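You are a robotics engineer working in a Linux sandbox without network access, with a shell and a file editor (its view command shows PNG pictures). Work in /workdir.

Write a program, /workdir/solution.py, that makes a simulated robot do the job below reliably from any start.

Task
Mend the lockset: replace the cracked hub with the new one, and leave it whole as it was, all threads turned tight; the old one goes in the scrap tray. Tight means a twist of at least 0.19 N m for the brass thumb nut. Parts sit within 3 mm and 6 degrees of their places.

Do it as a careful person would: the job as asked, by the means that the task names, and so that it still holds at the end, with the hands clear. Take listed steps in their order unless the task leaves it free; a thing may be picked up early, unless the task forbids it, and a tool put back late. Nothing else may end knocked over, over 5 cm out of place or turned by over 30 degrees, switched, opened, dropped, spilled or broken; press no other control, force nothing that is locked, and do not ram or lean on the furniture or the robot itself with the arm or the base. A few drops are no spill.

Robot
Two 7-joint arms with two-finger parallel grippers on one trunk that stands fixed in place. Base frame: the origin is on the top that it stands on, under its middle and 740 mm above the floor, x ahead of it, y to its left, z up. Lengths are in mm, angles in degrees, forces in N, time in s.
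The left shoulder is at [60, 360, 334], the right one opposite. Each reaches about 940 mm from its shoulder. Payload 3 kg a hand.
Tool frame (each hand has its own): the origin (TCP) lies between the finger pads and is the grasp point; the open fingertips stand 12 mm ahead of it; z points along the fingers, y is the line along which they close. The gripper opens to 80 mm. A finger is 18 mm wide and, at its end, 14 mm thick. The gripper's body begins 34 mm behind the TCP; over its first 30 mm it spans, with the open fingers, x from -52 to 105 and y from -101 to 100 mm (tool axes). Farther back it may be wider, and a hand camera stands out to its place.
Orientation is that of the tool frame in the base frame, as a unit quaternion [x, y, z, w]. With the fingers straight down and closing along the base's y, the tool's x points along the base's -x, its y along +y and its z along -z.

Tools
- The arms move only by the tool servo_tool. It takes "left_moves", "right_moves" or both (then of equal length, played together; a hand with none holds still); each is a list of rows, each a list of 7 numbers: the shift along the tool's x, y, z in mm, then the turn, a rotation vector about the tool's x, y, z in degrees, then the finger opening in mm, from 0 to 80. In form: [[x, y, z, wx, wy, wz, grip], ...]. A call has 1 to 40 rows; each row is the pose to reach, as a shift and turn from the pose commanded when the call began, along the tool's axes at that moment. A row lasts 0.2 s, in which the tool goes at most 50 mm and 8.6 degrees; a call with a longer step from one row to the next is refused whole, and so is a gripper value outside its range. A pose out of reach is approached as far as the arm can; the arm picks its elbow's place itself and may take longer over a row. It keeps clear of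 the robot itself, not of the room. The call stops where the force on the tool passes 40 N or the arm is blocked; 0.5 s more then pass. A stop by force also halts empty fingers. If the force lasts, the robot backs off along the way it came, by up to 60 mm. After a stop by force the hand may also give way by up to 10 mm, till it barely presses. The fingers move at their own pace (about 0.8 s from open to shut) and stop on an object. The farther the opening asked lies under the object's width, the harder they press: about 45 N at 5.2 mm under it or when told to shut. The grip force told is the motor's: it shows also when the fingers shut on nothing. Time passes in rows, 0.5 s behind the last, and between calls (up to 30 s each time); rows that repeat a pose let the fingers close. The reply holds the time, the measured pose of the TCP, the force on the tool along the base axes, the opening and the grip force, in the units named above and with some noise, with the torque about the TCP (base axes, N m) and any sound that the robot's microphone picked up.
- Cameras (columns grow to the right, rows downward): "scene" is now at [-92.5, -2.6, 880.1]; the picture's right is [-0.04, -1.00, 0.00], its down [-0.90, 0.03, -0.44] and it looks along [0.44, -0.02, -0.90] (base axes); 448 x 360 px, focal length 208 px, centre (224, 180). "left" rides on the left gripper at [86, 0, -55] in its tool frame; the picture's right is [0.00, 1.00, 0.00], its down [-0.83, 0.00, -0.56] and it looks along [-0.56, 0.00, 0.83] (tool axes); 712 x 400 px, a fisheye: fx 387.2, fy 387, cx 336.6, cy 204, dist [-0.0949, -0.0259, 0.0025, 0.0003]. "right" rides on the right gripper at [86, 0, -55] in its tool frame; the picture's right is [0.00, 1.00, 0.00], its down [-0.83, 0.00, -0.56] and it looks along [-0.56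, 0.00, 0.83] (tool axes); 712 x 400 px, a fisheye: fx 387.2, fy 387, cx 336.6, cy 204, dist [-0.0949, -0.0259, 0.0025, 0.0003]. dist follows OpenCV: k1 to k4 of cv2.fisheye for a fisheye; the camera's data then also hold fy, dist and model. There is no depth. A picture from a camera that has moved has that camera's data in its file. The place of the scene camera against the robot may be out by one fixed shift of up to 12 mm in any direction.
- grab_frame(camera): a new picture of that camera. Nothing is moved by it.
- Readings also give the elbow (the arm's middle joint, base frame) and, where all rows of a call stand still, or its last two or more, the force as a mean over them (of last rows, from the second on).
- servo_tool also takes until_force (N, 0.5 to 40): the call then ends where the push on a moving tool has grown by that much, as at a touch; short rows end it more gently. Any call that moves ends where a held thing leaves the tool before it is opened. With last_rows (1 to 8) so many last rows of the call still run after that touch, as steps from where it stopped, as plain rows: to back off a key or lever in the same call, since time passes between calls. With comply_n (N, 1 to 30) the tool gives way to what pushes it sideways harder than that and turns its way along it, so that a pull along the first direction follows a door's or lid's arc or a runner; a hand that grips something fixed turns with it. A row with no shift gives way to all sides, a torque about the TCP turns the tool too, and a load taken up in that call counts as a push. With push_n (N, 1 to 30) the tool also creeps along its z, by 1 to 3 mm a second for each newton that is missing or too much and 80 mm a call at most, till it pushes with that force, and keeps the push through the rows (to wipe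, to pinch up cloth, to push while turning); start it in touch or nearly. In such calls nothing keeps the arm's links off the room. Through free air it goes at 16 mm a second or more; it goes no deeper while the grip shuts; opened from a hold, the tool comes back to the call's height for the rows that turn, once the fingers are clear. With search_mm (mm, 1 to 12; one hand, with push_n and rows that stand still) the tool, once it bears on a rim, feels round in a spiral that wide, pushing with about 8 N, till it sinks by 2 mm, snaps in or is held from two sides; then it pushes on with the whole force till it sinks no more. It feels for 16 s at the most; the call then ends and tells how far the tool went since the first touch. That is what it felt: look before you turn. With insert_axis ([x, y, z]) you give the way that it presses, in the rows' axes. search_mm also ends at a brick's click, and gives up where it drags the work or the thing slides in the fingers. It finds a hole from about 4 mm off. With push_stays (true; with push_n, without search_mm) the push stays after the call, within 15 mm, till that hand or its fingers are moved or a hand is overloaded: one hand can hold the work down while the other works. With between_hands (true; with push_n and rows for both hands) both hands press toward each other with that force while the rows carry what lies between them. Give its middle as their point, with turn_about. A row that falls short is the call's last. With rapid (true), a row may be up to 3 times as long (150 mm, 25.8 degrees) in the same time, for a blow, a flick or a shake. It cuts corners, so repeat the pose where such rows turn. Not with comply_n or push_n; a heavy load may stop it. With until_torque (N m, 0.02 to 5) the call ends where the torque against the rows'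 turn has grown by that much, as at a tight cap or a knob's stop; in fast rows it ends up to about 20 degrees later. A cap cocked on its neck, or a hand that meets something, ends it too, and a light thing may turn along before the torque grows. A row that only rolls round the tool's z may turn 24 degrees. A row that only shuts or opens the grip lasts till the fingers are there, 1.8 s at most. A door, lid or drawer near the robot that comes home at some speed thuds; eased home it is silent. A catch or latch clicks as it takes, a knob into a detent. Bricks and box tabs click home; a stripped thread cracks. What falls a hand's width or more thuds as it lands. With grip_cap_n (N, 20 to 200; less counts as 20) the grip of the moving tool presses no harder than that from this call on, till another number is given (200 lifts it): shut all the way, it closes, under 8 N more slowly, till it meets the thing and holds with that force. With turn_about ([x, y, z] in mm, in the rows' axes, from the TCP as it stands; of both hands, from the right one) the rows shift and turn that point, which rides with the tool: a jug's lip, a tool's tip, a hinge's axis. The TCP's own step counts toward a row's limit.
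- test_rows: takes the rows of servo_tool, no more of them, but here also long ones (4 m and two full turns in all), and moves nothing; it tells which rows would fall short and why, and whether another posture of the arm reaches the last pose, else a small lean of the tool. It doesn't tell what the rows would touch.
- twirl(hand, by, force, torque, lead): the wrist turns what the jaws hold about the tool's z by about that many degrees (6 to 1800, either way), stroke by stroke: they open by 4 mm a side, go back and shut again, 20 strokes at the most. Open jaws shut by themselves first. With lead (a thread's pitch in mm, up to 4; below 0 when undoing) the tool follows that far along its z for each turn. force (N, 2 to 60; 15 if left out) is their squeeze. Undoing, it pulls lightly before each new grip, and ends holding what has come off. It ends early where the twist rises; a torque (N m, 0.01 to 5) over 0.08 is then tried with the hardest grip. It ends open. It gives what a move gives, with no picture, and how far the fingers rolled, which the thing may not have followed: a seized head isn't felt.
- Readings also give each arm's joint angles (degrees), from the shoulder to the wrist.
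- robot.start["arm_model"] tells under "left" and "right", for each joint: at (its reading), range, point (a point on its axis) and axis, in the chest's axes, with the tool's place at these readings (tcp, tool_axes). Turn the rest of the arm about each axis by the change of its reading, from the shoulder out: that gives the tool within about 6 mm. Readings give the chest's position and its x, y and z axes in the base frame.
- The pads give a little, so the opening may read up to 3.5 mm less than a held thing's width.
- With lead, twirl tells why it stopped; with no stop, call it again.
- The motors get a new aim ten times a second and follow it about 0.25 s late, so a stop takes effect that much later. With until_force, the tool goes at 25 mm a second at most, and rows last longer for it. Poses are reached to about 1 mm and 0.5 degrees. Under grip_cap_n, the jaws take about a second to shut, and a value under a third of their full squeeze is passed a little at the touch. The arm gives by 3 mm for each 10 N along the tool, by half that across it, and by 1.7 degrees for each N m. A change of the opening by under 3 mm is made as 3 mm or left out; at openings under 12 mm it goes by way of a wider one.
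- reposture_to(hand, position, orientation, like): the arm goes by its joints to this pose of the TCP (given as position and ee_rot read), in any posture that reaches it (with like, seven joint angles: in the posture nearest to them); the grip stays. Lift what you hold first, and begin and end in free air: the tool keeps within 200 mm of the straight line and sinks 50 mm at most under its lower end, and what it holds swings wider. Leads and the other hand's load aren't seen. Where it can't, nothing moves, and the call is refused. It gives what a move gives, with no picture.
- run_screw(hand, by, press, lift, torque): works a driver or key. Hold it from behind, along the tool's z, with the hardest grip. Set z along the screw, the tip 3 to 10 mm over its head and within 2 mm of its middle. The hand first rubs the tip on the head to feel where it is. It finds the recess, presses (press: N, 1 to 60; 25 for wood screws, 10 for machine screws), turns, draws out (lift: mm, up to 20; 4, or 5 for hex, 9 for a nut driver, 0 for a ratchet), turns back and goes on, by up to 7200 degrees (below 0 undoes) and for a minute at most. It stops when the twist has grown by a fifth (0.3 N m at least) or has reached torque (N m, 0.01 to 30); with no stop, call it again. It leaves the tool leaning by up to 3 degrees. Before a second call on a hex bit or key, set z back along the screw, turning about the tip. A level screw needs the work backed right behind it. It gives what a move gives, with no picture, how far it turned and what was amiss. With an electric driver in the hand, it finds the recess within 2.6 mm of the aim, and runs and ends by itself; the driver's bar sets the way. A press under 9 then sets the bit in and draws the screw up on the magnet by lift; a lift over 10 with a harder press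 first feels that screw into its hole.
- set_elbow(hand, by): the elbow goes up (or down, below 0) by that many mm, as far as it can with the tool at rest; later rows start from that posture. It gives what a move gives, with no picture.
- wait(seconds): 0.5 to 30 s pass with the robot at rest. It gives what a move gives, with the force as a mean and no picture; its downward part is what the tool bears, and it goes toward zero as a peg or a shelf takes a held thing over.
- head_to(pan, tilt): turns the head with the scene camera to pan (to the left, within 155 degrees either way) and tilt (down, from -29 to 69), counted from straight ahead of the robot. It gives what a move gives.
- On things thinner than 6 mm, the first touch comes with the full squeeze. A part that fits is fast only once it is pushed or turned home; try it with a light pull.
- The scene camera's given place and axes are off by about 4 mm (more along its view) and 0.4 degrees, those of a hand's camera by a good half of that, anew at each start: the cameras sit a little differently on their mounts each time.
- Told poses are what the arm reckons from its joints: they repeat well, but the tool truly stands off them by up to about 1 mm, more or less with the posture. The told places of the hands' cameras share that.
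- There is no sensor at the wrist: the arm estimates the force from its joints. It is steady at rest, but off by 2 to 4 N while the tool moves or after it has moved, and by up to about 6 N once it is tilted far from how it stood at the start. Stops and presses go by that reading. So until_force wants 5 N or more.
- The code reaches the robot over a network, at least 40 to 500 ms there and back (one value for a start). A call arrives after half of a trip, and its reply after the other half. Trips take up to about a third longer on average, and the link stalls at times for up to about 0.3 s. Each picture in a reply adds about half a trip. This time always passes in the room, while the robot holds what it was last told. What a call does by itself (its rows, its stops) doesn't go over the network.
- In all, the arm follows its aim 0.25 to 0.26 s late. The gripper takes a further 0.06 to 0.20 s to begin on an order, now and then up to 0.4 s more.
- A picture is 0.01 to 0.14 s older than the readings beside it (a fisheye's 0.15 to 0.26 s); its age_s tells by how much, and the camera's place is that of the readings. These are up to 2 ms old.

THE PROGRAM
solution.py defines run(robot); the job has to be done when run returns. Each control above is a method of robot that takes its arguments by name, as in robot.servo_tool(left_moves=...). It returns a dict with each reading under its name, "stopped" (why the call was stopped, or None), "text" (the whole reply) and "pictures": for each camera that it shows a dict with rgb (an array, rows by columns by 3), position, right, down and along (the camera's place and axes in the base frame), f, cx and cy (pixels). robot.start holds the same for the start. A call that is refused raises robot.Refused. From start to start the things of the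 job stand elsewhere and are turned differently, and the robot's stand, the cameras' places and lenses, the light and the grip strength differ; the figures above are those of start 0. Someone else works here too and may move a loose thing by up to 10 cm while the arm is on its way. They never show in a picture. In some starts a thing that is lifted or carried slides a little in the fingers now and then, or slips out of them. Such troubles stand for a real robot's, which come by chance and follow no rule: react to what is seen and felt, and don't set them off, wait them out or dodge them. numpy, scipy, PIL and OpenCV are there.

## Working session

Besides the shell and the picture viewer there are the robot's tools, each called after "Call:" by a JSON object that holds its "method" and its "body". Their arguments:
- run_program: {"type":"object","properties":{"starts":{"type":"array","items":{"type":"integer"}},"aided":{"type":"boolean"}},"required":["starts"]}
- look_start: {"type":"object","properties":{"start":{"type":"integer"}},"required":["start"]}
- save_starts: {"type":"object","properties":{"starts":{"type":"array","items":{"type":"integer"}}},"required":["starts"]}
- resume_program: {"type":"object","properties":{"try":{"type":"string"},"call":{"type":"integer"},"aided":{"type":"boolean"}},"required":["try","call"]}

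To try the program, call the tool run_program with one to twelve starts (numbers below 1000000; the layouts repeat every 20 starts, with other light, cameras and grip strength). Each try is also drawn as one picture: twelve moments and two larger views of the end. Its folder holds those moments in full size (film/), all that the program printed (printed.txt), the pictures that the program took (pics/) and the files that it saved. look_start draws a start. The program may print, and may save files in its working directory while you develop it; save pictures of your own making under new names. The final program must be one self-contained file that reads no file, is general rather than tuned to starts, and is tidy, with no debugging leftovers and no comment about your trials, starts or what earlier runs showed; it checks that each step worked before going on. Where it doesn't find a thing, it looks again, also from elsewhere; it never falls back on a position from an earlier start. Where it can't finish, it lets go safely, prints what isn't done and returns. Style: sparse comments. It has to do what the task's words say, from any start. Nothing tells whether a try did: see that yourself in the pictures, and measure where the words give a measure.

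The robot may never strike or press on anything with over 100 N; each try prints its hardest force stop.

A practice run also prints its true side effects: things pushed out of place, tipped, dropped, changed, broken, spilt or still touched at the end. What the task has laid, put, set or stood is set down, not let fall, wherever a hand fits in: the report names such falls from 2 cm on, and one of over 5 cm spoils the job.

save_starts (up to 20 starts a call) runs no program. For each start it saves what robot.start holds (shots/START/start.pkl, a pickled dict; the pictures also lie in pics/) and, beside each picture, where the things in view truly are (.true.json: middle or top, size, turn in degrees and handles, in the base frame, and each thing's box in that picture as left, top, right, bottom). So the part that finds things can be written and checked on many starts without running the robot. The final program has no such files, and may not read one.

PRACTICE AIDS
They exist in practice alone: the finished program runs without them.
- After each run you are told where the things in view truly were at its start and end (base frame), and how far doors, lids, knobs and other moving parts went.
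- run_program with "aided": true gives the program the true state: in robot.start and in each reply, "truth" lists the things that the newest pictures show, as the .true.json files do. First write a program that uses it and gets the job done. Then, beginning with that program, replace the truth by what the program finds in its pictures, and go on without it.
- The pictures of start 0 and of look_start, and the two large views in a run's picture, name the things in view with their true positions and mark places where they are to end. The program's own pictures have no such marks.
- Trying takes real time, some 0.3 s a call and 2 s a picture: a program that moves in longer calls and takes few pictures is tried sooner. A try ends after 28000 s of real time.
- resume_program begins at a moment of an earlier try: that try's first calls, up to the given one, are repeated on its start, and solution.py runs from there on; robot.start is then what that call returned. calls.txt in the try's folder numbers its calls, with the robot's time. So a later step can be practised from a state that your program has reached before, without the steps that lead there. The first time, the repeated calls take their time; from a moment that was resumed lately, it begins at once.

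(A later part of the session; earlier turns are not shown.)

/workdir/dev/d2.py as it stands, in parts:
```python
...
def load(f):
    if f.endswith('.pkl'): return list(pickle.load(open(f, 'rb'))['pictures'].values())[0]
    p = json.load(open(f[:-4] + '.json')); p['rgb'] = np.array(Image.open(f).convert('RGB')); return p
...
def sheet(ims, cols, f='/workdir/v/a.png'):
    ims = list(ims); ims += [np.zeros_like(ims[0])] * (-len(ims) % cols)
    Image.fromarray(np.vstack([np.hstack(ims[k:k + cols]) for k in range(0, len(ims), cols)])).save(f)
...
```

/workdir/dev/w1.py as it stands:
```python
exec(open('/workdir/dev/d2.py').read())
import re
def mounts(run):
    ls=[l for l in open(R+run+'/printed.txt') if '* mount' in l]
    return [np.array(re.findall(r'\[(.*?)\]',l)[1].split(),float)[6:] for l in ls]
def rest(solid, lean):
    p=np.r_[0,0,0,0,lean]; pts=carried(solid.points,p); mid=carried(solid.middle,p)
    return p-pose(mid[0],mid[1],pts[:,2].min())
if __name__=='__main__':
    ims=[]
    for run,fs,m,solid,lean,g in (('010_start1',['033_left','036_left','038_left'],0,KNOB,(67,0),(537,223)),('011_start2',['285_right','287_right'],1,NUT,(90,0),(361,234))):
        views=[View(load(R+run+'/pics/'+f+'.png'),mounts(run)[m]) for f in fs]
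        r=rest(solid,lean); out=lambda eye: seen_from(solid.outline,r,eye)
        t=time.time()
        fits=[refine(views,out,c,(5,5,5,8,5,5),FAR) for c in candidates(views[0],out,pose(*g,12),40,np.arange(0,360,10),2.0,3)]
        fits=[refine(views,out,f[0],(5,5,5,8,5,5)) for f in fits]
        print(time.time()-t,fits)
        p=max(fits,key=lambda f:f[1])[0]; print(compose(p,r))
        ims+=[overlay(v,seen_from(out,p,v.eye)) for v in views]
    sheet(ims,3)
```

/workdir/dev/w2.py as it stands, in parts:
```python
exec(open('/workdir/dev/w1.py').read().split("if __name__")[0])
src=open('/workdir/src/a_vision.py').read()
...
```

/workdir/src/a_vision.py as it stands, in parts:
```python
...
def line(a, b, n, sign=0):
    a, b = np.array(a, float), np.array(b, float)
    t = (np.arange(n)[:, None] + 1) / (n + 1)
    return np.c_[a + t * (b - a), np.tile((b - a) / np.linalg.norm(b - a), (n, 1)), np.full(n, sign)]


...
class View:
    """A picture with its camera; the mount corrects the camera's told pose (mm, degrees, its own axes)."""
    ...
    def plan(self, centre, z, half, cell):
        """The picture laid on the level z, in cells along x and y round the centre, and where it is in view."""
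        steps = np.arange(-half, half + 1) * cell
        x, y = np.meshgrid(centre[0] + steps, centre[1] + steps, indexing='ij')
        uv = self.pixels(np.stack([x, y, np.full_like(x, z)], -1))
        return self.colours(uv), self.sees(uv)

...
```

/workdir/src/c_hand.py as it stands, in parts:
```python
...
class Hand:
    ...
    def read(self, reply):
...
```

```bash
cd /workdir; cat > dev/lg.sh <<'E'
#!/bin/bash
# lg.sh run : condensed log
grep -v "  lie \|servo\|PIC\|calib\|twirl\|TEST\|inspect took" /workdir/runs/$1/printed.txt | cut -c1-${2:-150}
E
chmod +x dev/lg.sh; dev/lg.sh 015_start11 | head -90
```

```text
=== STEP 0 find_lock [] after call 0
  * lock [368. 180.   0.   0.   0.   0.] [372.46 171.54  -2.37   0.28   0.     0.  ] 0.81
  * mount [375.17 171.16   0.     0.05   0.01   0.02  -1.12   1.77  -0.39   0.31  -0.1   -0.11] [375.12 171.16   0.     0.01   0.02   0.06  -1.13   1.
=== STEP 1 strip ['knob'] after call 14
  * measure stand [475.04 471.33  12.     0.01   0.     0.  ] [-0.05  0.16  0.    0.    0.    0.  ] 0.74
  * measure knob [375.35 139.25  23.5    0.01   0.     0.  ] [0.23 0.09 0.   0.   0.   0.  ] 0.69
  * down [475.39 471.33  84.7    0.01   0.     0.  ] stand
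!!! DROPPING knob [452.3  394.8  134.1    0.23  -0.23  -0.12] 0.0
Trying again: the knob slipped out of the fingers.
  * sighting knob [450.56 402.61  15.68  -0.56  67.    -0.66] 0.51
  * sighting knob [ 412.93  119.44   46.68 -128.77  -41.96  -52.24] 0.45
  * sighting knob [ 393.69   88.71   46.68 -160.61  -63.2   -22.24] 0.42
  * sighting knob [359.66 119.48  46.68 178.01 -66.96   2.33] 0.42
  * sighting knob [546.1  476.02  15.68 -91.32  -1.54 -66.98] 0.41
  * inspect knob [451.78 403.01  13.35   2.23  69.     0.37] [451.99 365.11  27.9 ]
  * fetch [452.01 340.89  40.41 -88.37  39.01  -0.83] 53
  * down [471.69 471.33  83.29   0.01   0.   -30.  ] stand
  * touch [ 0.21  0.47 -1.49 -0.01  0.11 -0.02]
=== STEP 2 survey [] after call 51
  * mount [374.39 169.2    0.    -0.33  -0.02   0.02   2.86  -2.79  -2.22   0.1   -0.05   0.02] [374.31 169.16   0.    -0.31  -0.07   0.1    2.76  -2.
  * tray [ 454.64 -146.34   16.    -90.      0.      0.  ]
  * sighting new hub [ 356.18 -116.71   12.    -32.47   -0.      0.  ] 0.87
  * sighting new hub [394.64 185.83  52.32 -87.95   3.23 -89.94] 0.63
  * sighting new hub [401.14 120.14  52.32 -88.55   2.27 -89.97] 0.47
  * sighting new hub [374.44 106.73  43.   147.22  -0.     0.  ] 0.45
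  * sighting new hub [ 481.81 -132.24   12.     98.56   -0.      0.  ] 0.45
  * sighting new hub [542.91 134.72  12.   -89.57  -0.     0.  ] 0.43
  * sighting new hub [407.31  84.91  43.   113.98  -0.     0.  ] 0.42
  * inspect new hub [ 356.12 -116.85   12.47  147.     -0.17    0.5 ] [ 356.28 -116.8    31.47]
=== STEP 3 strip ['rose'] after call 73
  * measure rose [374.3  137.14  43.    -0.31   0.     0.  ] [ 0.16 -0.02  0.    0.    0.    0.  ] 0.69
  * down [373.62  41.22  26.4   89.69   0.     0.  ] board
  * touch [ 0.18  1.48 -0.4   0.15 -0.24  0.08]
=== STEP 4 strip ['nut'] after call 85
  * measure nut [410.72 108.36  43.    -0.31   0.     0.  ] [0.74 0.39 0.   0.   0.   0.  ] 0.34
  * measure nut [410.46 108.42  43.    -0.31   0.     0.  ] [0.48 0.45 0.   0.   0.   0.  ] 0.28
  * measure nut [410.73 107.98  43.    -0.31   0.     0.  ] [0.75 0.01 0.   0.   0.   0.  ] 0.36
Trying again: the fingers did not get at the nut.
  * sighting nut [410.35 108.39  43.    -0.31  -0.     0.  ] 0.91
  * sighting nut [370.14 139.34  55.    22.65  83.06  34.66] 0.49
  * sighting nut [328.1  268.09  12.    -0.    -0.     0.  ] 0.47
  * sighting nut [392.68  84.54  12.     0.    -0.     0.  ] 0.47
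  * sighting nut [419.63 160.57  55.    89.06   1.48  89.99] 0.46
  * sighting nut [356.97  83.85  12.    -0.    -0.     0.  ] 0.46
  * sighting nut [410.93  83.94  43.    -0.31  -0.     0.  ] 0.45
  * sighting nut [555.66  23.19  24.   -90.86  -1.35 -89.99] 0.42
  * sighting nut [545.56 249.03  24.    90.32  -0.51  90.  ] 0.41
  * inspect nut [410.45 108.32  43.15   0.01   0.71   0.04] [410.45 108.24  50.15]
  * measure nut [410.46 108.23  43.15   0.01   0.     0.  ] [ 0.01 -0.09  0.    0.    0.    0.  ] 0.96
  * down [370.96 289.18  26.5   89.69   0.     0.  ] board
!!! DROPPING nut [410.   112.5   84.9  -84.08   5.31   0.92] 5.284241575907914
Trying again: the nut slipped out of the fingers.
  * sighting nut [339.94 235.78  55.     1.01  89.99   1.58] 0.76
  * sighting nut [328.16 281.24  24.    15.19  86.85  23.59] 0.57
  * sighting nut [419.54 121.37  55.    89.11   1.4   89.99] 0.57
  * sighting nut [406.67 132.54  55.    12.58  87.84  19.61] 0.52
  * sighting nut [377.63 139.86  55.     3.41  89.84   5.36] 0.51
  * sighting nut [421.63 140.98  24.    89.35   1.01  89.99] 0.5
  * sighting nut [414.63  53.77  12.    -0.    -0.     0.  ] 0.49
  * sighting nut [401.17 102.95  57.21  -0.9  178.98  -2.82] 0.45
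  * sighting nut [422.37 171.54  24.    89.96   0.06  90.  ] 0.41
  * sighting nut [546.31 249.54  24.    86.55   5.42  89.84] 0.41
  * inspect nut [ 338.85  229.65   60.85   40.62 -166.26  -65.66] [338.79 229.79  53.85]
  * fetch [338.95 226.72  63.23  92.37  31.13   1.71] 23.9
  * down [ 291.81  285.45   30.46 -150.31   21.79  -38.22] astray
Trying again: the nut slipped out of the fingers.
  * sighting nut [342.28 258.77  55.    -6.6   89.4  -10.34] 0.72
  * sighting nut [405.11 143.54  55.    22.38  83.22  34.27] 0.6
  * sighting nut [309.68 135.2   24.    87.19   4.42  89.89] 0.56
  * sighting nut [310.23 155.41  24.    88.17   2.88  89.95] 0.53
  * sighting nut [310.82 181.62  24.    87.97   3.18  89.94] 0.51
  * sighting nut [343.58 273.36  12.    -0.    -0.     0.  ] 0.51
  * sighting nut [368.68 202.73  43.    -0.31  -0.     0.  ] 0.49
  * inspect nut [340.24 244.91  51.12   0.01   3.03  -0.21] [340.21 244.54  58.11]
  * fetch [340.19 247.19  67.11  89.95 -26.97  -0.19] 23.9
  * down [369.36 292.    28.03 119.69 -26.06 -14.86] board
  * touch [-2.56  1.9  46.57  0.05 -0.79  0.26]
  * down [298.99 292.81  28.03  89.69 -30.     0.16] board
  * touch [-0.39  0.89 40.97 -0.45 -0.18 -0.13]
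  * down [286.88  51.26  28.03 149.69 -15.14 -25.9 ] board
  * touch [-6.58  1.44 56.97  1.14  0.63 -0.87]
  * down [464.48  50.29  28.03  29.69 -14.86  26.06] board
Trying again: the nut slipped out of the fingers.
  * sighting nut [387.42  83.87  12.     0.    -0.     0.  ] 0.61
  * sighting nut [494.89   2.52  24.   130.1  -57.97  68.84] 0.59
  * sighting nut [ 407.54  250.23   55.   -102.89  -20.07  -87.73] 0.52
  * sighting nut [335.38  87.46  43.    -0.31  -0.     0.  ] 0.51
  * sighting nut [483.13  15.83  26.21  -0.01 179.    -0.03] 0.48
  * sighting nut [276.99 111.23  12.    -0.    -0.     0.  ] 0.47
  * sighting nut [ 396.97  204.83   55.   -102.67  -19.74  -87.81] 0.47
```

View /workdir/runs/015_start11/film.png

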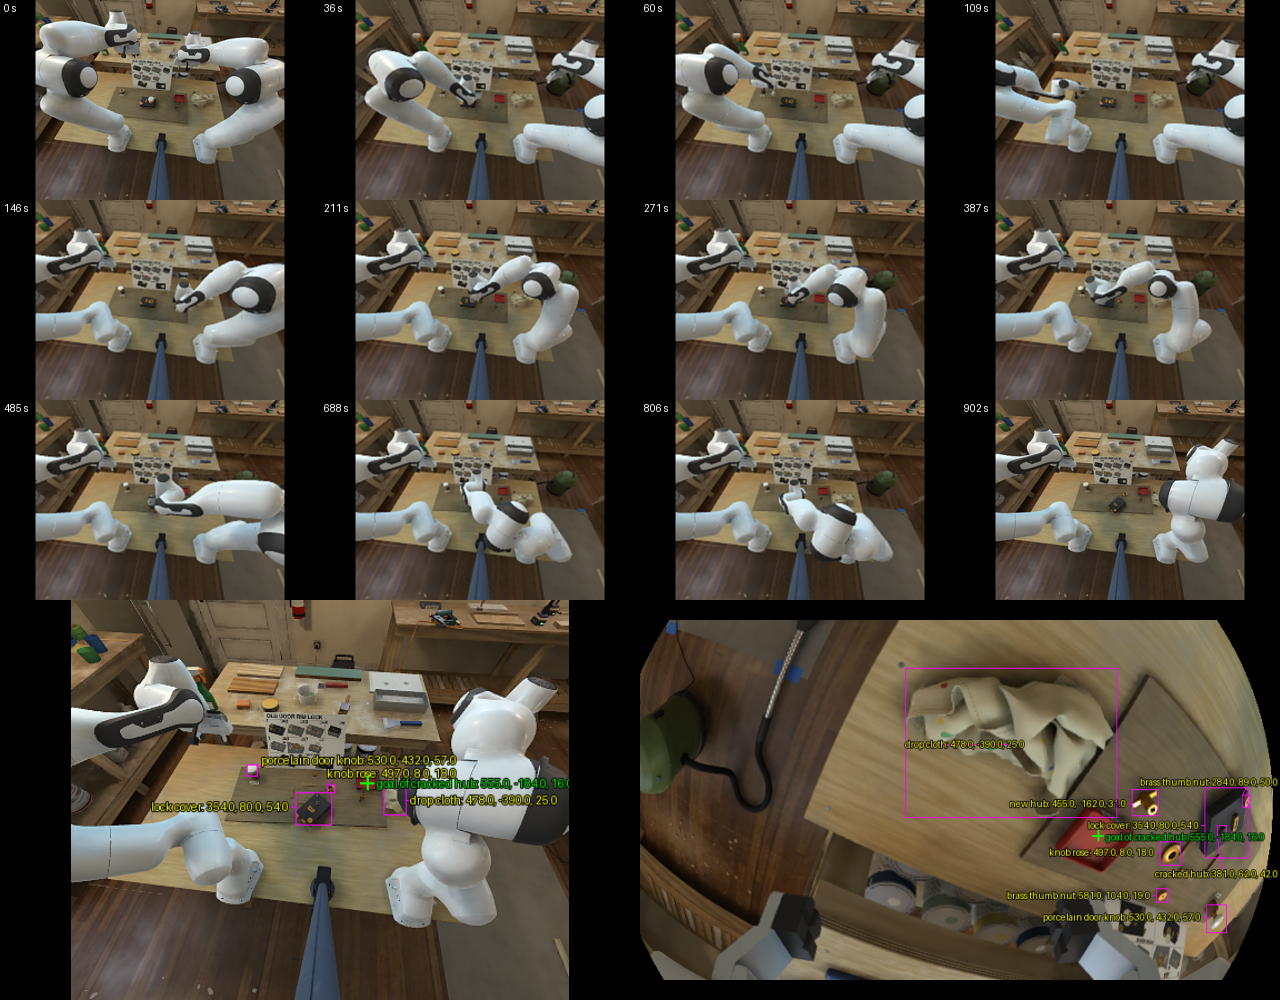

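```bash
cd /workdir; awk '/STEP 4/{f=1} f' runs/015_start11/printed.txt | grep -v "sighting\|  lie" | cut -c1-210 | sed 's/PIC.*//' | head -22; echo ...; awk '/DROPPING nut/{f=1} f' runs/015_start11/printed.txt | grep -v "sighting" | sed 's/PIC right.*knob/PIC/' | cut -c1-200 | head -62
```

```text
=== STEP 4 strip ['nut'] after call 85
[86] 188s r servo 3  [373.5  41.4  85.2  89.8  -0.2   0.1] j7 -24 F [-0.5, 1.2, -2.2] w 44.6 49.9  
[87] 190s r servo 4  [410.7 108.1  84.9  89.7   0.2  -0. ] j7 -22 F [0.4, 1.6, -2.3] w 44.6 50.4  
[88] 
  * measure nut [410.72 108.36  43.    -0.31   0.     0.  ] [0.74 0.39 0.   0.   0.   0.  ] 0.34
[89] 193s r servo 8  [409.2 107.9  84.9 134.6  -0.1   0.2] j7 -62 F [-1.1, 1.2, -1.8] w 44.6 49.6  
[90] 
  * measure nut [410.46 108.42  43.    -0.31   0.     0.  ] [0.48 0.45 0.   0.   0.   0.  ] 0.28
[91] 197s r servo 14  [410.7 107.8  85.4  45.    0.2   0.2] j7 17 F [2.1, 2.6, -0.1] w 44.6 49.6  
[92] 
  * measure nut [410.73 107.98  43.    -0.31   0.     0.  ] [0.75 0.01 0.   0.   0.   0.  ] 0.36
[93] 200s r servo 6  [410.3 108.4  84.7  89.4   0.   -0. ] j7 -22 F [0.3, 2.7, -1.8] w 44.6 50.3  
[94] 201s r servo 1  [410.6 107.7  77.9  89.7  -0.   -0.5] j7 -22 F [1.0, 1.5, -2.0] w 44.6 49.8  
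[95] 202s r servo 1  [410.7 107.9  74.3  89.8   0.    0.3] j7 -22 F [1.2, -0.4, -0.9] w 44.6 49.7  
[96] 203s r servo 4 {'until_force': 10} [411.3 108.5  73.1  89.8   0.    0.3] j7 -22 F [-0.3, 1.5, 0.9] w 44.6 50.3 stopped in row 3 (right hand): the force on the tool changed by as much as was asked;  
Trying again: the fingers did not get at the nut.
[97] 204s r servo 1  [410.4 107.6  84.7  89.7  -0.1   0.4] j7 -23 F [0.3, 1.2, -3.3] w 44.6 50.2  
[98] 207s r servo 6  [411.1  38.9 240.5  90.3  -0.2  -0. ] j7 -39 F [-1.0, 4.1, -1.6] w 44.6 49.8  
[99] 
[100] 211s r servo 6  [410.4 108.3 109.5  89.8   0.1  -0.2] j7 -23 F [0.0, 1.7, -1.3] w 79.7 0.0  ['heard: thud']
[101] 
[102] 215s r servo 9  [410.8 108.8 110.3  35.2   0.1   0.1] j7 26 F [1.0, 2.6, -3.0] w 79.7 0.1  
...
!!! DROPPING nut [410.   112.5   84.9  -84.08   5.31   0.92] 5.284241575907914
[133] 310s r servo 1  [410.1 112.3  84.8 -84.    5.3   0.9] j7 -189 F [1.3, 1.5, -0.2] w 37.5 0.0  
[134] 312s r servo 1  [410.1 112.3  84.8 -84.    5.3   0.9] j7 -189 F [1.3, 1.5, -0.2] w 0.0 38.2  
Trying again: the nut slipped out of the fingers.
[135] 313s r servo 1  [410.1 112.3  84.8 -84.    5.3   0.9] j7 -189 F [1.3, 1.4, -0.2] w 9.9 0.1  
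[136] 314s r servo 1  [409.6 111.9 109.3 -84.    5.4   0.9] j7 -191 F [-0.5, 1.9, -2.0] w 9.9 0.0  
[137] 317s r servo 12  [ 409.6   77.9  175.4 -177.1    2.5    0.2] j7 -114 F [1.7, 0.7, -2.5] w 9.9 0.0  
[138] 321s r servo 14  [410.   43.3 239.4  90.2   0.   -0.2] j7 -37 F [1.5, 3.3, -1.8] w 9.9 0.0  
[139] PIC [475, 471, 57] -2 0; nut [339, 231, 50] -90 0; nut [409, 119, 55] 107 53; hub [375, 138, 35] -90 0; tray [455, -145, 23] -90 0
[140] 326s r servo 8  [339.6 229.5 114.9  90.    0.    0.2] j7 -7 F [0.3, 2.0, -1.7] w 80.0 0.1  
[141] PIC [475, 471, 57] -2 0; nut [339, 231, 50] -90 0; nut [409, 119, 55] 107 53; hub [375, 138, 35] -90 0; tray [455, -145, 23] -90 0
[142] 330s r servo 9  [340.8 228.8 115.5  34.8  -0.1  -0. ] j7 43 F [-0.8, 1.3, -0.1] w 80.0 0.1  
[143] PIC [475, 471, 57] -2 0; nut [339, 231, 50] -90 0; nut [409, 119, 55] 107 53; hub [375, 138, 35] -90 0; tray [455, -145, 23] -90 0
[144] 335s r servo 16  [340.  228.7 115.3 144.9  -0.1  -0.2] j7 -56 F [0.5, 1.3, -1.2] w 80.0 0.0  
[145] PIC [475, 471, 57] -2 0; nut [339, 231, 50] -90 0; nut [409, 119, 55] 107 53; hub [375, 138, 35] -90 0; tray [455, -145, 23] -90 0
  *   lie [338.84 229.71  42.85   0.01   0.05   0.06] 0.91 -14.16
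  *   lie [338.84 229.71  42.84   0.01   0.05   0.06] 0.91 -14.17
  *   lie [338.83 229.71  42.84   0.01   0.02   0.07] 0.91 -14.17
  *   lie [369.6  197.77  43.56  -0.5   89.88  -0.69] 0.39 -25.93
  *   lie [338.83 249.16  42.65   0.05  96.03   0.64] 0.35 -27.76
  *   lie [335.05 240.17  51.04  23.56  81.06  35.09] 0.37 -17.84
  *   lie [ 338.86  229.64   60.87   23.61 -176.14  -32.34] 0.59 -10.32
  *   lie [ 338.85  229.65   60.85   40.62 -166.26  -65.66] 0.6 -10.41
  *   lie [ 338.85  229.65   60.87    7.85 -179.05   -7.35] 0.58 -10.3
  * inspect nut [ 338.85  229.65   60.85   40.62 -166.26  -65.66] [338.79 229.79  53.85]
  * inspect took 7.46 True
[146] TEST every row is in reach
  * fetch [338.95 226.72  63.23  92.37  31.13   1.71] 23.9
[147] 346s r servo 10  [338.7 226.2  85.3  92.5  31.2   2.1] j7 -11 F [0.2, 1.3, -0.7] w 32.5 0.0  
[148] 347s r servo 1  [339.2 226.9  82.5  92.1  31.3   1.4] j7 -10 F [0.4, 2.3, -1.7] w 32.5 0.0  
[149] 348s r servo 1  [339.2 227.   80.4  92.5  31.1   2.2] j7 -11 F [0.7, 1.7, -1.3] w 32.5 0.2  
[150] 350s r servo 4 {'until_force': 10} [339.7 227.1  62.9  92.4  31.3   2.1] j7 -11 F [0.6, 1.7, 0.1] w 32.5 0.1  
[151] 351s r servo 1  [339.5 227.1  63.1  92.4  31.2   2. ] j7 -11 F [0.4, 0.4, 1.3] w 23.6 50.2  
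[152] 353s r servo 2 {'until_force': 20} [339.2 225.6  72.1  92.5  31.1   2.2] j7 -11 F [2.4, -1.1, -10.6] w 23.6 49.7  
[153] TEST right hand would fall short: row 7, 8, 9 (row 7: the arm is stretched; short by 9.0 mm and 7.0 degrees; no clear posture reaches the last po
[154] TEST right hand would fall short: row 8, 9 (row 8: the arm is stretched; short by 7.0 mm and 7.0 degrees; no clear posture reaches the last pose 
[155] TEST right hand would fall short: row 7, 8, 9 (row 7: the arm is stretched; short by 12.0 mm and 10.0 degrees; no clear posture reaches the last 
[156] TEST right hand would fall short: row 7, 8, 9 (row 7: the arm is stretched; short by 9.0 mm and 7.0 degrees; no clear posture reaches the last po
[157] TEST right hand would fall short: row 8, 9 (row 8: the arm is stretched; short by 7.0 mm and 7.0 degrees; no clear posture reaches the last pose 
[158] TEST right hand would fall short: row 7, 8, 9 (row 7: the arm is stretched; short by 12.0 mm and 10.0 degrees; no clear posture reaches the last 
[159] TEST right hand would fall short: row 7, 8, 9 (row 7: the arm is stretched; short by 4.0 mm and 3.0 degrees; no clear posture reaches the last po
[160] TEST right hand would fall short: row 8, 9 (row 8: the arm would meet the other arm; short by 12.0 mm and 11.0 degrees; no clear posture reaches 
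[161] TEST right hand would fall short: row 7, 8, 9 (row 7: the arm is stretched; short by 6.0 mm and 5.0 degrees; no clear posture reaches the last po
[162] TEST right hand would fall short: row 7, 8, 9 (row 7: the arm would meet the other arm; short by 5.0 mm and 6.0 degrees; no clear posture reaches
[163] TEST right hand would fall short: row 8, 9 (row 8: the arm would meet the other arm; short by 3.0 mm and 4.0 degrees; no clear posture reaches th
[164] TEST every row is in reach
  * down [ 291.81  285.45   30.46 -150.31   21.79  -38.22] astray
[165] 359s r servo 1  [339.7 225.8  88.2  92.6  31.2   2. ] j7 -12 F [3.6, -0.1, -12.0] w 23.6 50.1  
[166] 361s r servo 9  [325.8 243.7  88.  125.   28.4  -9.3] j7 -16 F [1.0, 3.0, -0.6] w 0.0 38.4 stopped in row 6 (right hand): the held thing left the tool;  
Trying again: the nut slipped out of the fingers.
[167] 363s r servo 1  [326.  243.6  88.  125.   28.4  -9.3] j7 -16 F [1.2, 3.0, -0.4] w 9.9 0.0  
[168] 364s r servo 2  [325.5 243.1 117.1 125.   28.4  -9.3] j7 -19 F [1.8, 2.7, -1.0] w 9.9 0.0  
[169] 367s r servo 10  [328.5 176.3 240.4  90.2  -0.1  -0.1] j7 -17 F [1.7, 0.3, -1.8] w 9.9 0.0  
[170] PIC [475, 471, 57] -2 0; nut [341, 246, 58] -97 3; nut [409, 133, 56] 103 50; hub [376, 153, 38] -93 3; tray [455, -145, 23] -90 0
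[171] 372s r servo 6  [341.9 252.3 114.5  90.    0.2   0.1] j7 -9 F [2.0, 3.6, -1.3] w 80.0 0.1  
[172] PIC [475, 471, 57] -2 0; nut [341, 246, 58] -97 3; nut [409, 133, 56] 103 50; hub [376, 153, 38] -93 3; tray [455, -145, 23] -90 0
[173] 375s r servo 9  [341.6 252.6 114.9  34.9   0.   -0. ] j7 41 F [-0.2, 1.8, -1.3] w 80.0 0.0  
[174] PIC [475, 471, 57] -2 0; nut [341, 246, 58] -97 3; nut [409, 133, 56] 103 50; hub [376, 153, 38] -93 3; tray [455, -145, 23] -90 0
[175] 380s r servo 16  [341.9 251.3 115.7 145.   -0.2  -0.2] j7 -59 F [1.5, 1.7, -2.2] w 80.0 0.1  
[176] PIC [475, 471, 57] -2 0; nut [341, 246, 58] -97 3; nut [409, 133, 56] 103 50; hub [376, 153, 38] -93 3; tray [455, -145, 23] -90 0
  *   lie [340.24 244.91  51.12   0.01   3.03  -0.21] 0.88 7.72
  *   lie [340.24 244.93  51.12   0.01   3.07  -0.23] 0.87 7.71
```

```bash
cd /workdir; awk '/STEP 3/{f=1} f' runs/015_start11/printed.txt | sed 's/PIC.*//' | cut -c1-260 | head -19;  grep -A3 "\* touch" runs/015_start1[0-3]/printed.txt | grep servo | cut -c1-200
```

```text
=== STEP 3 strip ['rose'] after call 73
[74] 169s r servo 9  [374.  136.8  84.6  89.7  -0.4  -0.2] j7 -17 F [1.4, 1.5, -1.7] w 58.0 0.2  
[75] 
  * measure rose [374.3  137.14  43.    -0.31   0.     0.  ] [ 0.16 -0.02  0.    0.    0.    0.  ] 0.69
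[76] 170s r servo 1  [374.6 137.1  84.7  89.7   0.2  -0.2] j7 -18 F [1.9, 1.5, -0.6] w 58.0 0.1  
[77] 171s r servo 1  [374.4 137.3  77.4  89.7   0.2   0.3] j7 -18 F [-0.5, 2.7, 0.2] w 58.0 0.0  
[78] 172s r servo 1  [374.4 136.6  73.5  89.7   0.1  -0.2] j7 -17 F [-0.7, 2.4, -0.2] w 58.0 0.0  
[79] 174s r servo 4 {'until_force': 10} [373.7 137.3  57.4  89.7   0.1  -0.2] j7 -16 F [1.1, 0.9, -1.5] w 58.0 0.0  
[80] 176s r servo 1  [373.9 137.2  57.4  89.7   0.1  -0.2] j7 -16 F [1.1, 0.9, -1.4] w 45.0 49.7  
[81] 178s r servo 3 {'until_force': 20} [373.6 137.   71.6  89.7   0.1  -0.2] j7 -17 F [-0.3, 0.5, -1.8] w 45.0 50.2  
  * down [373.62  41.22  26.4   89.69   0.     0.  ] board
[82] 179s r servo 1  [374.5 136.6  84.9  89.7   0.1  -0.2] j7 -18 F [0.3, 3.7, -1.7] w 45.0 49.9  
[83] 181s r servo 4  [373.7  41.5  85.1  89.8  -0.2   0.1] j7 -24 F [0.5, 2.0, -1.7] w 45.0 50.3  
[84] 185s r servo 18 {'until_force': 9} [373.8  42.7  26.   89.8  -0.2   0.1] j7 -19 F [0.2, 1.2, -0.3] w 45.0 49.5 stopped in row 17 (right hand): the force on the tool changed by as much as was asked;  
  * touch [ 0.18  1.48 -0.4   0.15 -0.24  0.08]
[85] 186s r servo 1  [373.9  41.5  25.9  89.8  -0.2   0.1] j7 -19 F [0.2, 0.9, -1.4] w 58.0 0.1  
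=== STEP 4 strip ['nut'] after call 85
[86] 188s r servo 3  [373.5  41.4  85.2  89.8  -0.2   0.1] j7 -24 F [-0.5, 1.2, -2.2] w 44.6 49.9  
[87] 190s r servo 4  [410.7 108.1  84.9  89.7   0.2  -0. ] j7 -22 F [0.4, 1.6, -2.3] w 44.6 50.4  
runs/015_start11/printed.txt-[51] 109s l servo 1  [472.9 471.7  81.8  -0.    0.1 -30. ] j7 88 F [-1.2, -0.7, -0.8] w 75.6 0.0  
runs/015_start11/printed.txt-[52] 110s l servo 3  [472.5 471.  134.3   0.    0.2 -29.9] j7 88 F [-3.1, -0.4, -3.2] w 75.6 0.0  
runs/015_start11/printed.txt-[85] 186s r servo 1  [373.9  41.5  25.9  89.8  -0.2   0.1] j7 -19 F [0.2, 0.9, -1.4] w 58.0 0.1  
runs/015_start11/printed.txt-[86] 188s r servo 3  [373.5  41.4  85.2  89.8  -0.2   0.1] j7 -24 F [-0.5, 1.2, -2.2] w 44.6 49.9  
runs/015_start11/printed.txt-[191] 406s r servo 1  [369.5 292.6  84.1 119.4 -26.1 -14.8] j7 -38 F [1.7, 1.5, -9.5] w 23.2 49.3  
runs/015_start11/printed.txt-[195] 412s r servo 1  [298.9 292.7  83.8  89.4 -30.2   0.3] j7 -11 F [0.3, 1.8, -8.9] w 23.2 49.6  
runs/015_start11/printed.txt-[199] 419s r servo 10  [328.8  52.3  84.7 119.1 -14.6 -12.3] j7 -22 F [1.0, 1.4, -1.0] w 0.0 35.1 stopped in row 6 (right hand): the held thing left the tool;  
runs/015_start12/printed.txt-[53] 95s l servo 1  [478.3 417.9  81.9  -0.1   0.2  45. ] j7 -1 F [-0.5, -1.8, 1.0] w 75.9 0.2  
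runs/015_start12/printed.txt-[54] 96s l servo 3  [478.4 417.9 134.6  -0.1   0.2  44.9] j7 -2 F [-0.9, -1.2, -1.5] w 75.9 0.0  
runs/015_start13/printed.txt-[71] 127s r servo 1  [327.3  43.1  25.7  90.1   0.1   0.2] j7 -6 F [0.5, -1.2, 1.6] w 58.0 0.0  
runs/015_start13/printed.txt-[72] 128s r servo 3  [326.7  42.8  84.7  90.1   0.2   0.3] j7 -13 F [-0.4, -1.4, -0.9] w 44.8 38.4  
```

```bash
cd /workdir; cat > dev/p1.py <<'E'
exec(open('/workdir/dev/d2.py').read())
fs=[]
for r in ('015_start11','015_start13','015_start10','015_start12','011_start4','011_start6','011_start8','011_start9'):
    got=[f for f in sorted(glob.glob(R+r+'/pics/*t.png')) if 280<json.load(open(f[:-4]+'.json'))['position'][2]<310]
    fs.append(got[min(len(got)-1,3)])
ims=[]
for f in fs[:6]:
    im=np.array(Image.open(f).convert('RGB'))[::-1,::-1][:,100:640]
    r,g,b=cv2.GaussianBlur(im.astype(np.float32),(0,0),1).transpose(2,0,1)
    s=(r-b)/(r+b+15)
    ims+=[im,cv2.applyColorMap(np.clip(s*320,0,255).astype(np.uint8),cv2.COLORMAP_TURBO)[...,::-1]]
sheet([cv2.resize(i,None,fx=.74,fy=.74,interpolation=cv2.INTER_AREA) for i in ims],4); print(fs)
E
python dev/p1.py
```

```text
['/workdir/runs/015_start11/pics/123_right.png', '/workdir/runs/015_start13/pics/136_right.png', '/workdir/runs/015_start10/pics/082_left.png', '/workdir/runs/015_start12/pics/111_right.png', '/workdir/runs/011_start4/pics/199_right.png', '/workdir/runs/011_start6/pics/263_right.png', '/workdir/runs/011_start8/pics/189_right.png', '/workdir/runs/011_start9/pics/190_right.png']
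```

View /workdir/v/a.png

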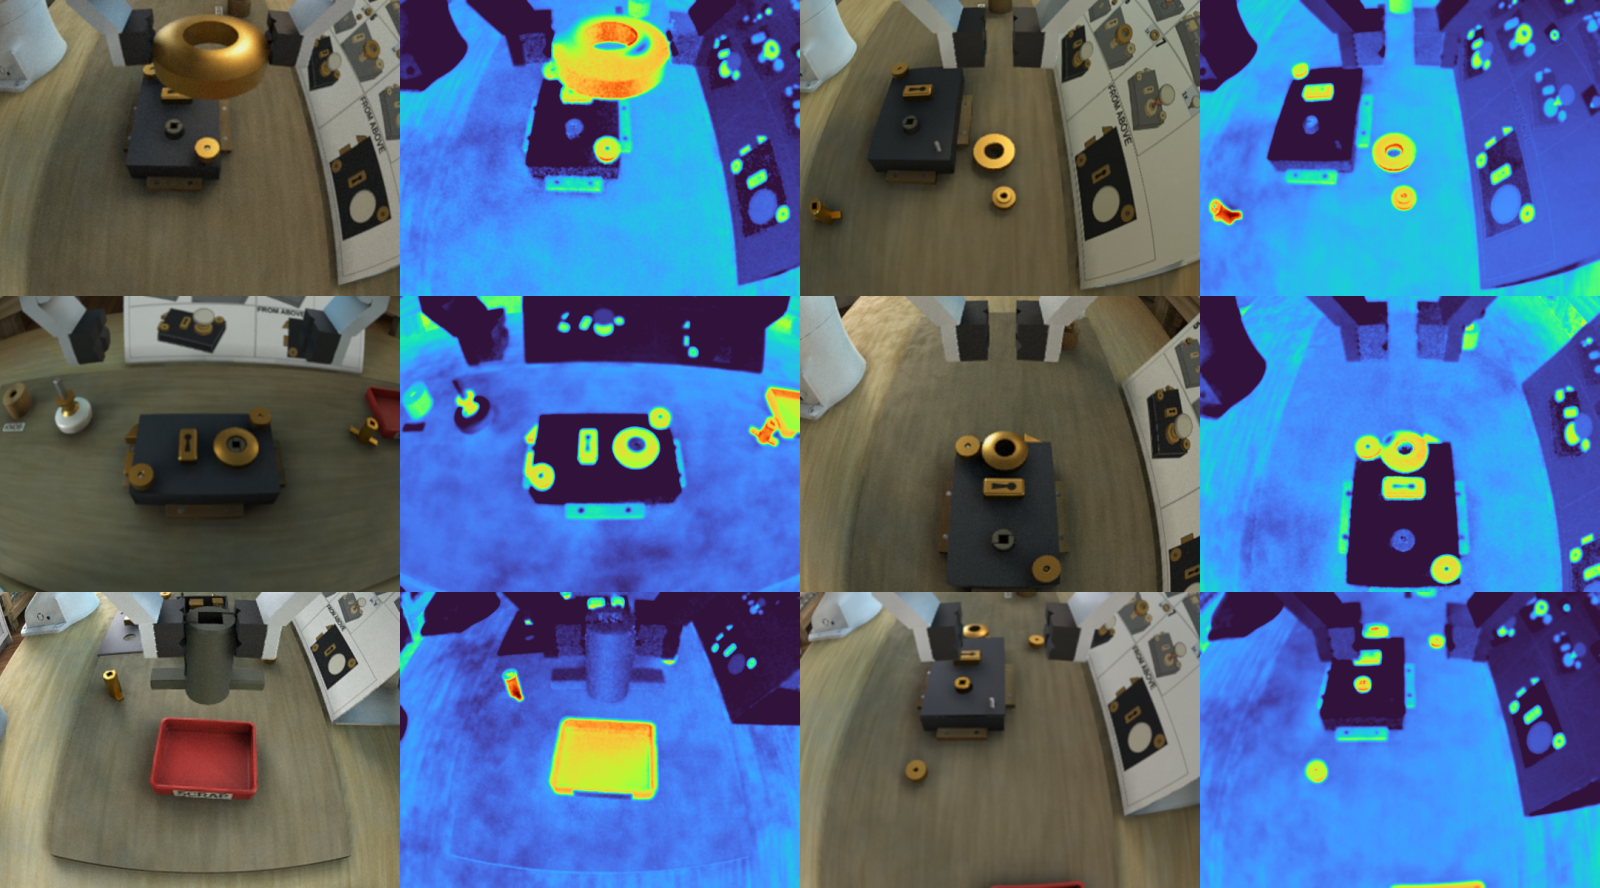

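```bash
cd /workdir; dev/lg.sh 015_start13 | grep -v "mount\|sighting" | head -40; cat > dev/p2.py <<'E'
exec(open('/workdir/dev/w1.py').read().split("if __name__")[0])
run='011_start9'; m=mounts(run)[1]
ls=[l for l in open(R+run+'/printed.txt') if '* mount' in l]; lock=np.array(re.findall(r'\[(.*?)\]',ls[1])[1].split(),float)[:6]
fs=sorted(glob.glob(R+run+'/pics/*right.png'))
ims=[]
for f,z in ((fs[1],20),(fs[2],20),(fs[5],20),([f for f in fs if abs(json.load(open(f[:-4]+'.json'))['position'][2]-180)<3][-2],30)):
    v=View(load(f),m); im,_=v.plan(lock,z,220,0.5); im=(255*(im/255)**.7).astype(np.uint8).copy()
    for k in range(-100,101,20):
        c=int(220+2*k); cv2.line(im,(c,0),(c,8),(0,255,0)); cv2.putText(im,str(k),(c-10,20),0,.3,(0,255,0)); cv2.line(im,(0,c),(8,c),(0,255,0)); cv2.putText(im,str(k),(10,c+3),0,.3,(0,255,0))
    ims.append(im)
sheet(ims,4)
E
python dev/p2.py
```

```text
=== STEP 0 find_lock [] after call 0
  * lock [328. 168.   0.   0.   0.   0.] [324.09 170.48  -3.47  -0.17   0.     0.  ] 0.86
=== STEP 1 strip ['knob'] after call 14
  * measure stand [423.76 470.27  12.     0.02   0.     0.  ] [ 0.11 -0.18  0.    0.    0.    0.  ] 0.85
  * measure knob [323.89 138.5   23.5    0.02   0.     0.  ] [0.14 0.08 0.   0.   0.   0.  ] 0.7
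  * down [424.06 470.27  84.7    0.02   0.     0.  ] stand
!!! DROPPING knob [370.5  291.5  134.8    0.    -0.11  -0.34] 0.0
Trying again: the knob slipped out of the fingers.
  * inspect knob [368.9  290.45  12.03   0.28   0.18   1.28] [369.81 290.32  52.62]
=== STEP 2 survey [] after call 38
  * tray [ 407.82 -144.08   16.    -90.      0.      0.  ]
  * inspect new hub [ 217.92   26.03   12.08 -167.84   -0.05    0.22] [218.    26.05  31.08]
=== STEP 3 strip ['rose'] after call 59
  * measure rose [325.65 137.74  43.    -0.07   0.     0.  ] [-0.27 -0.57  0.    0.    0.    0.  ] 0.82
  * down [325.8   42.27  25.7   89.93   0.     0.  ] board
  * touch [0.4  0.53 0.1  0.24 0.08 0.24]
=== STEP 4 strip ['nut'] after call 71
  * measure nut [373.25 118.72  43.    -0.07   0.     0.  ] [11.37  9.45  0.    0.    0.    0.  ] 0.29
  * measure nut [362.18 109.14  43.    -0.07   0.     0.  ] [ 0.29 -0.13  0.    0.    0.    0.  ] 0.2
Trying again: the right hand fell short of its goal.
  * measure nut [361.74 109.2   43.    -0.07   0.     0.  ] [-0.15 -0.06  0.    0.    0.    0.  ] 0.94
  * down [429.87  98.18  26.5   89.93   0.     0.  ] board
!!! DROPPING nut [430.3   98.9   85.    90.97  -6.24  -0.13] 6.193895892480013
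Trying again: the nut slipped out of the fingers.
  * inspect nut [ 431.54   62.79   25.87  -19.51 -176.95   25.2 ] [431.56  62.94  18.87]
  * fetch [430.2   60.18  28.25  63.19  28.04 -13.69] 23.9
  * down [413.81  17.88  30.87 -90.07  44.    -0.06] astray
Trying again: the nut slipped out of the fingers.
  * inspect nut [ 431.84   73.     25.63   19.21 -174.75  -36.37] [431.8   73.18  18.63]
  * fetch [430.52  70.38  28.23  64.06  28.47 -12.78] 23.9
  * down [413.86  17.66  31.36 -90.07  44.    -0.06] astray
Trying again: the nut slipped out of the fingers.
  * inspect nut [ 403.59   67.59   25.93  -33.04 -171.02   50.8 ] [403.65  67.77  18.93]
  * fetch [403.61  66.11  27.41  90.01  16.53  -0.46] 23.9
  * down None None
Trying again: there is no place to put the nut down.
  * down None None
Trying again: there is no place to put the nut down.
  * down None None
Trying again: there is no place to put the nut down.
```

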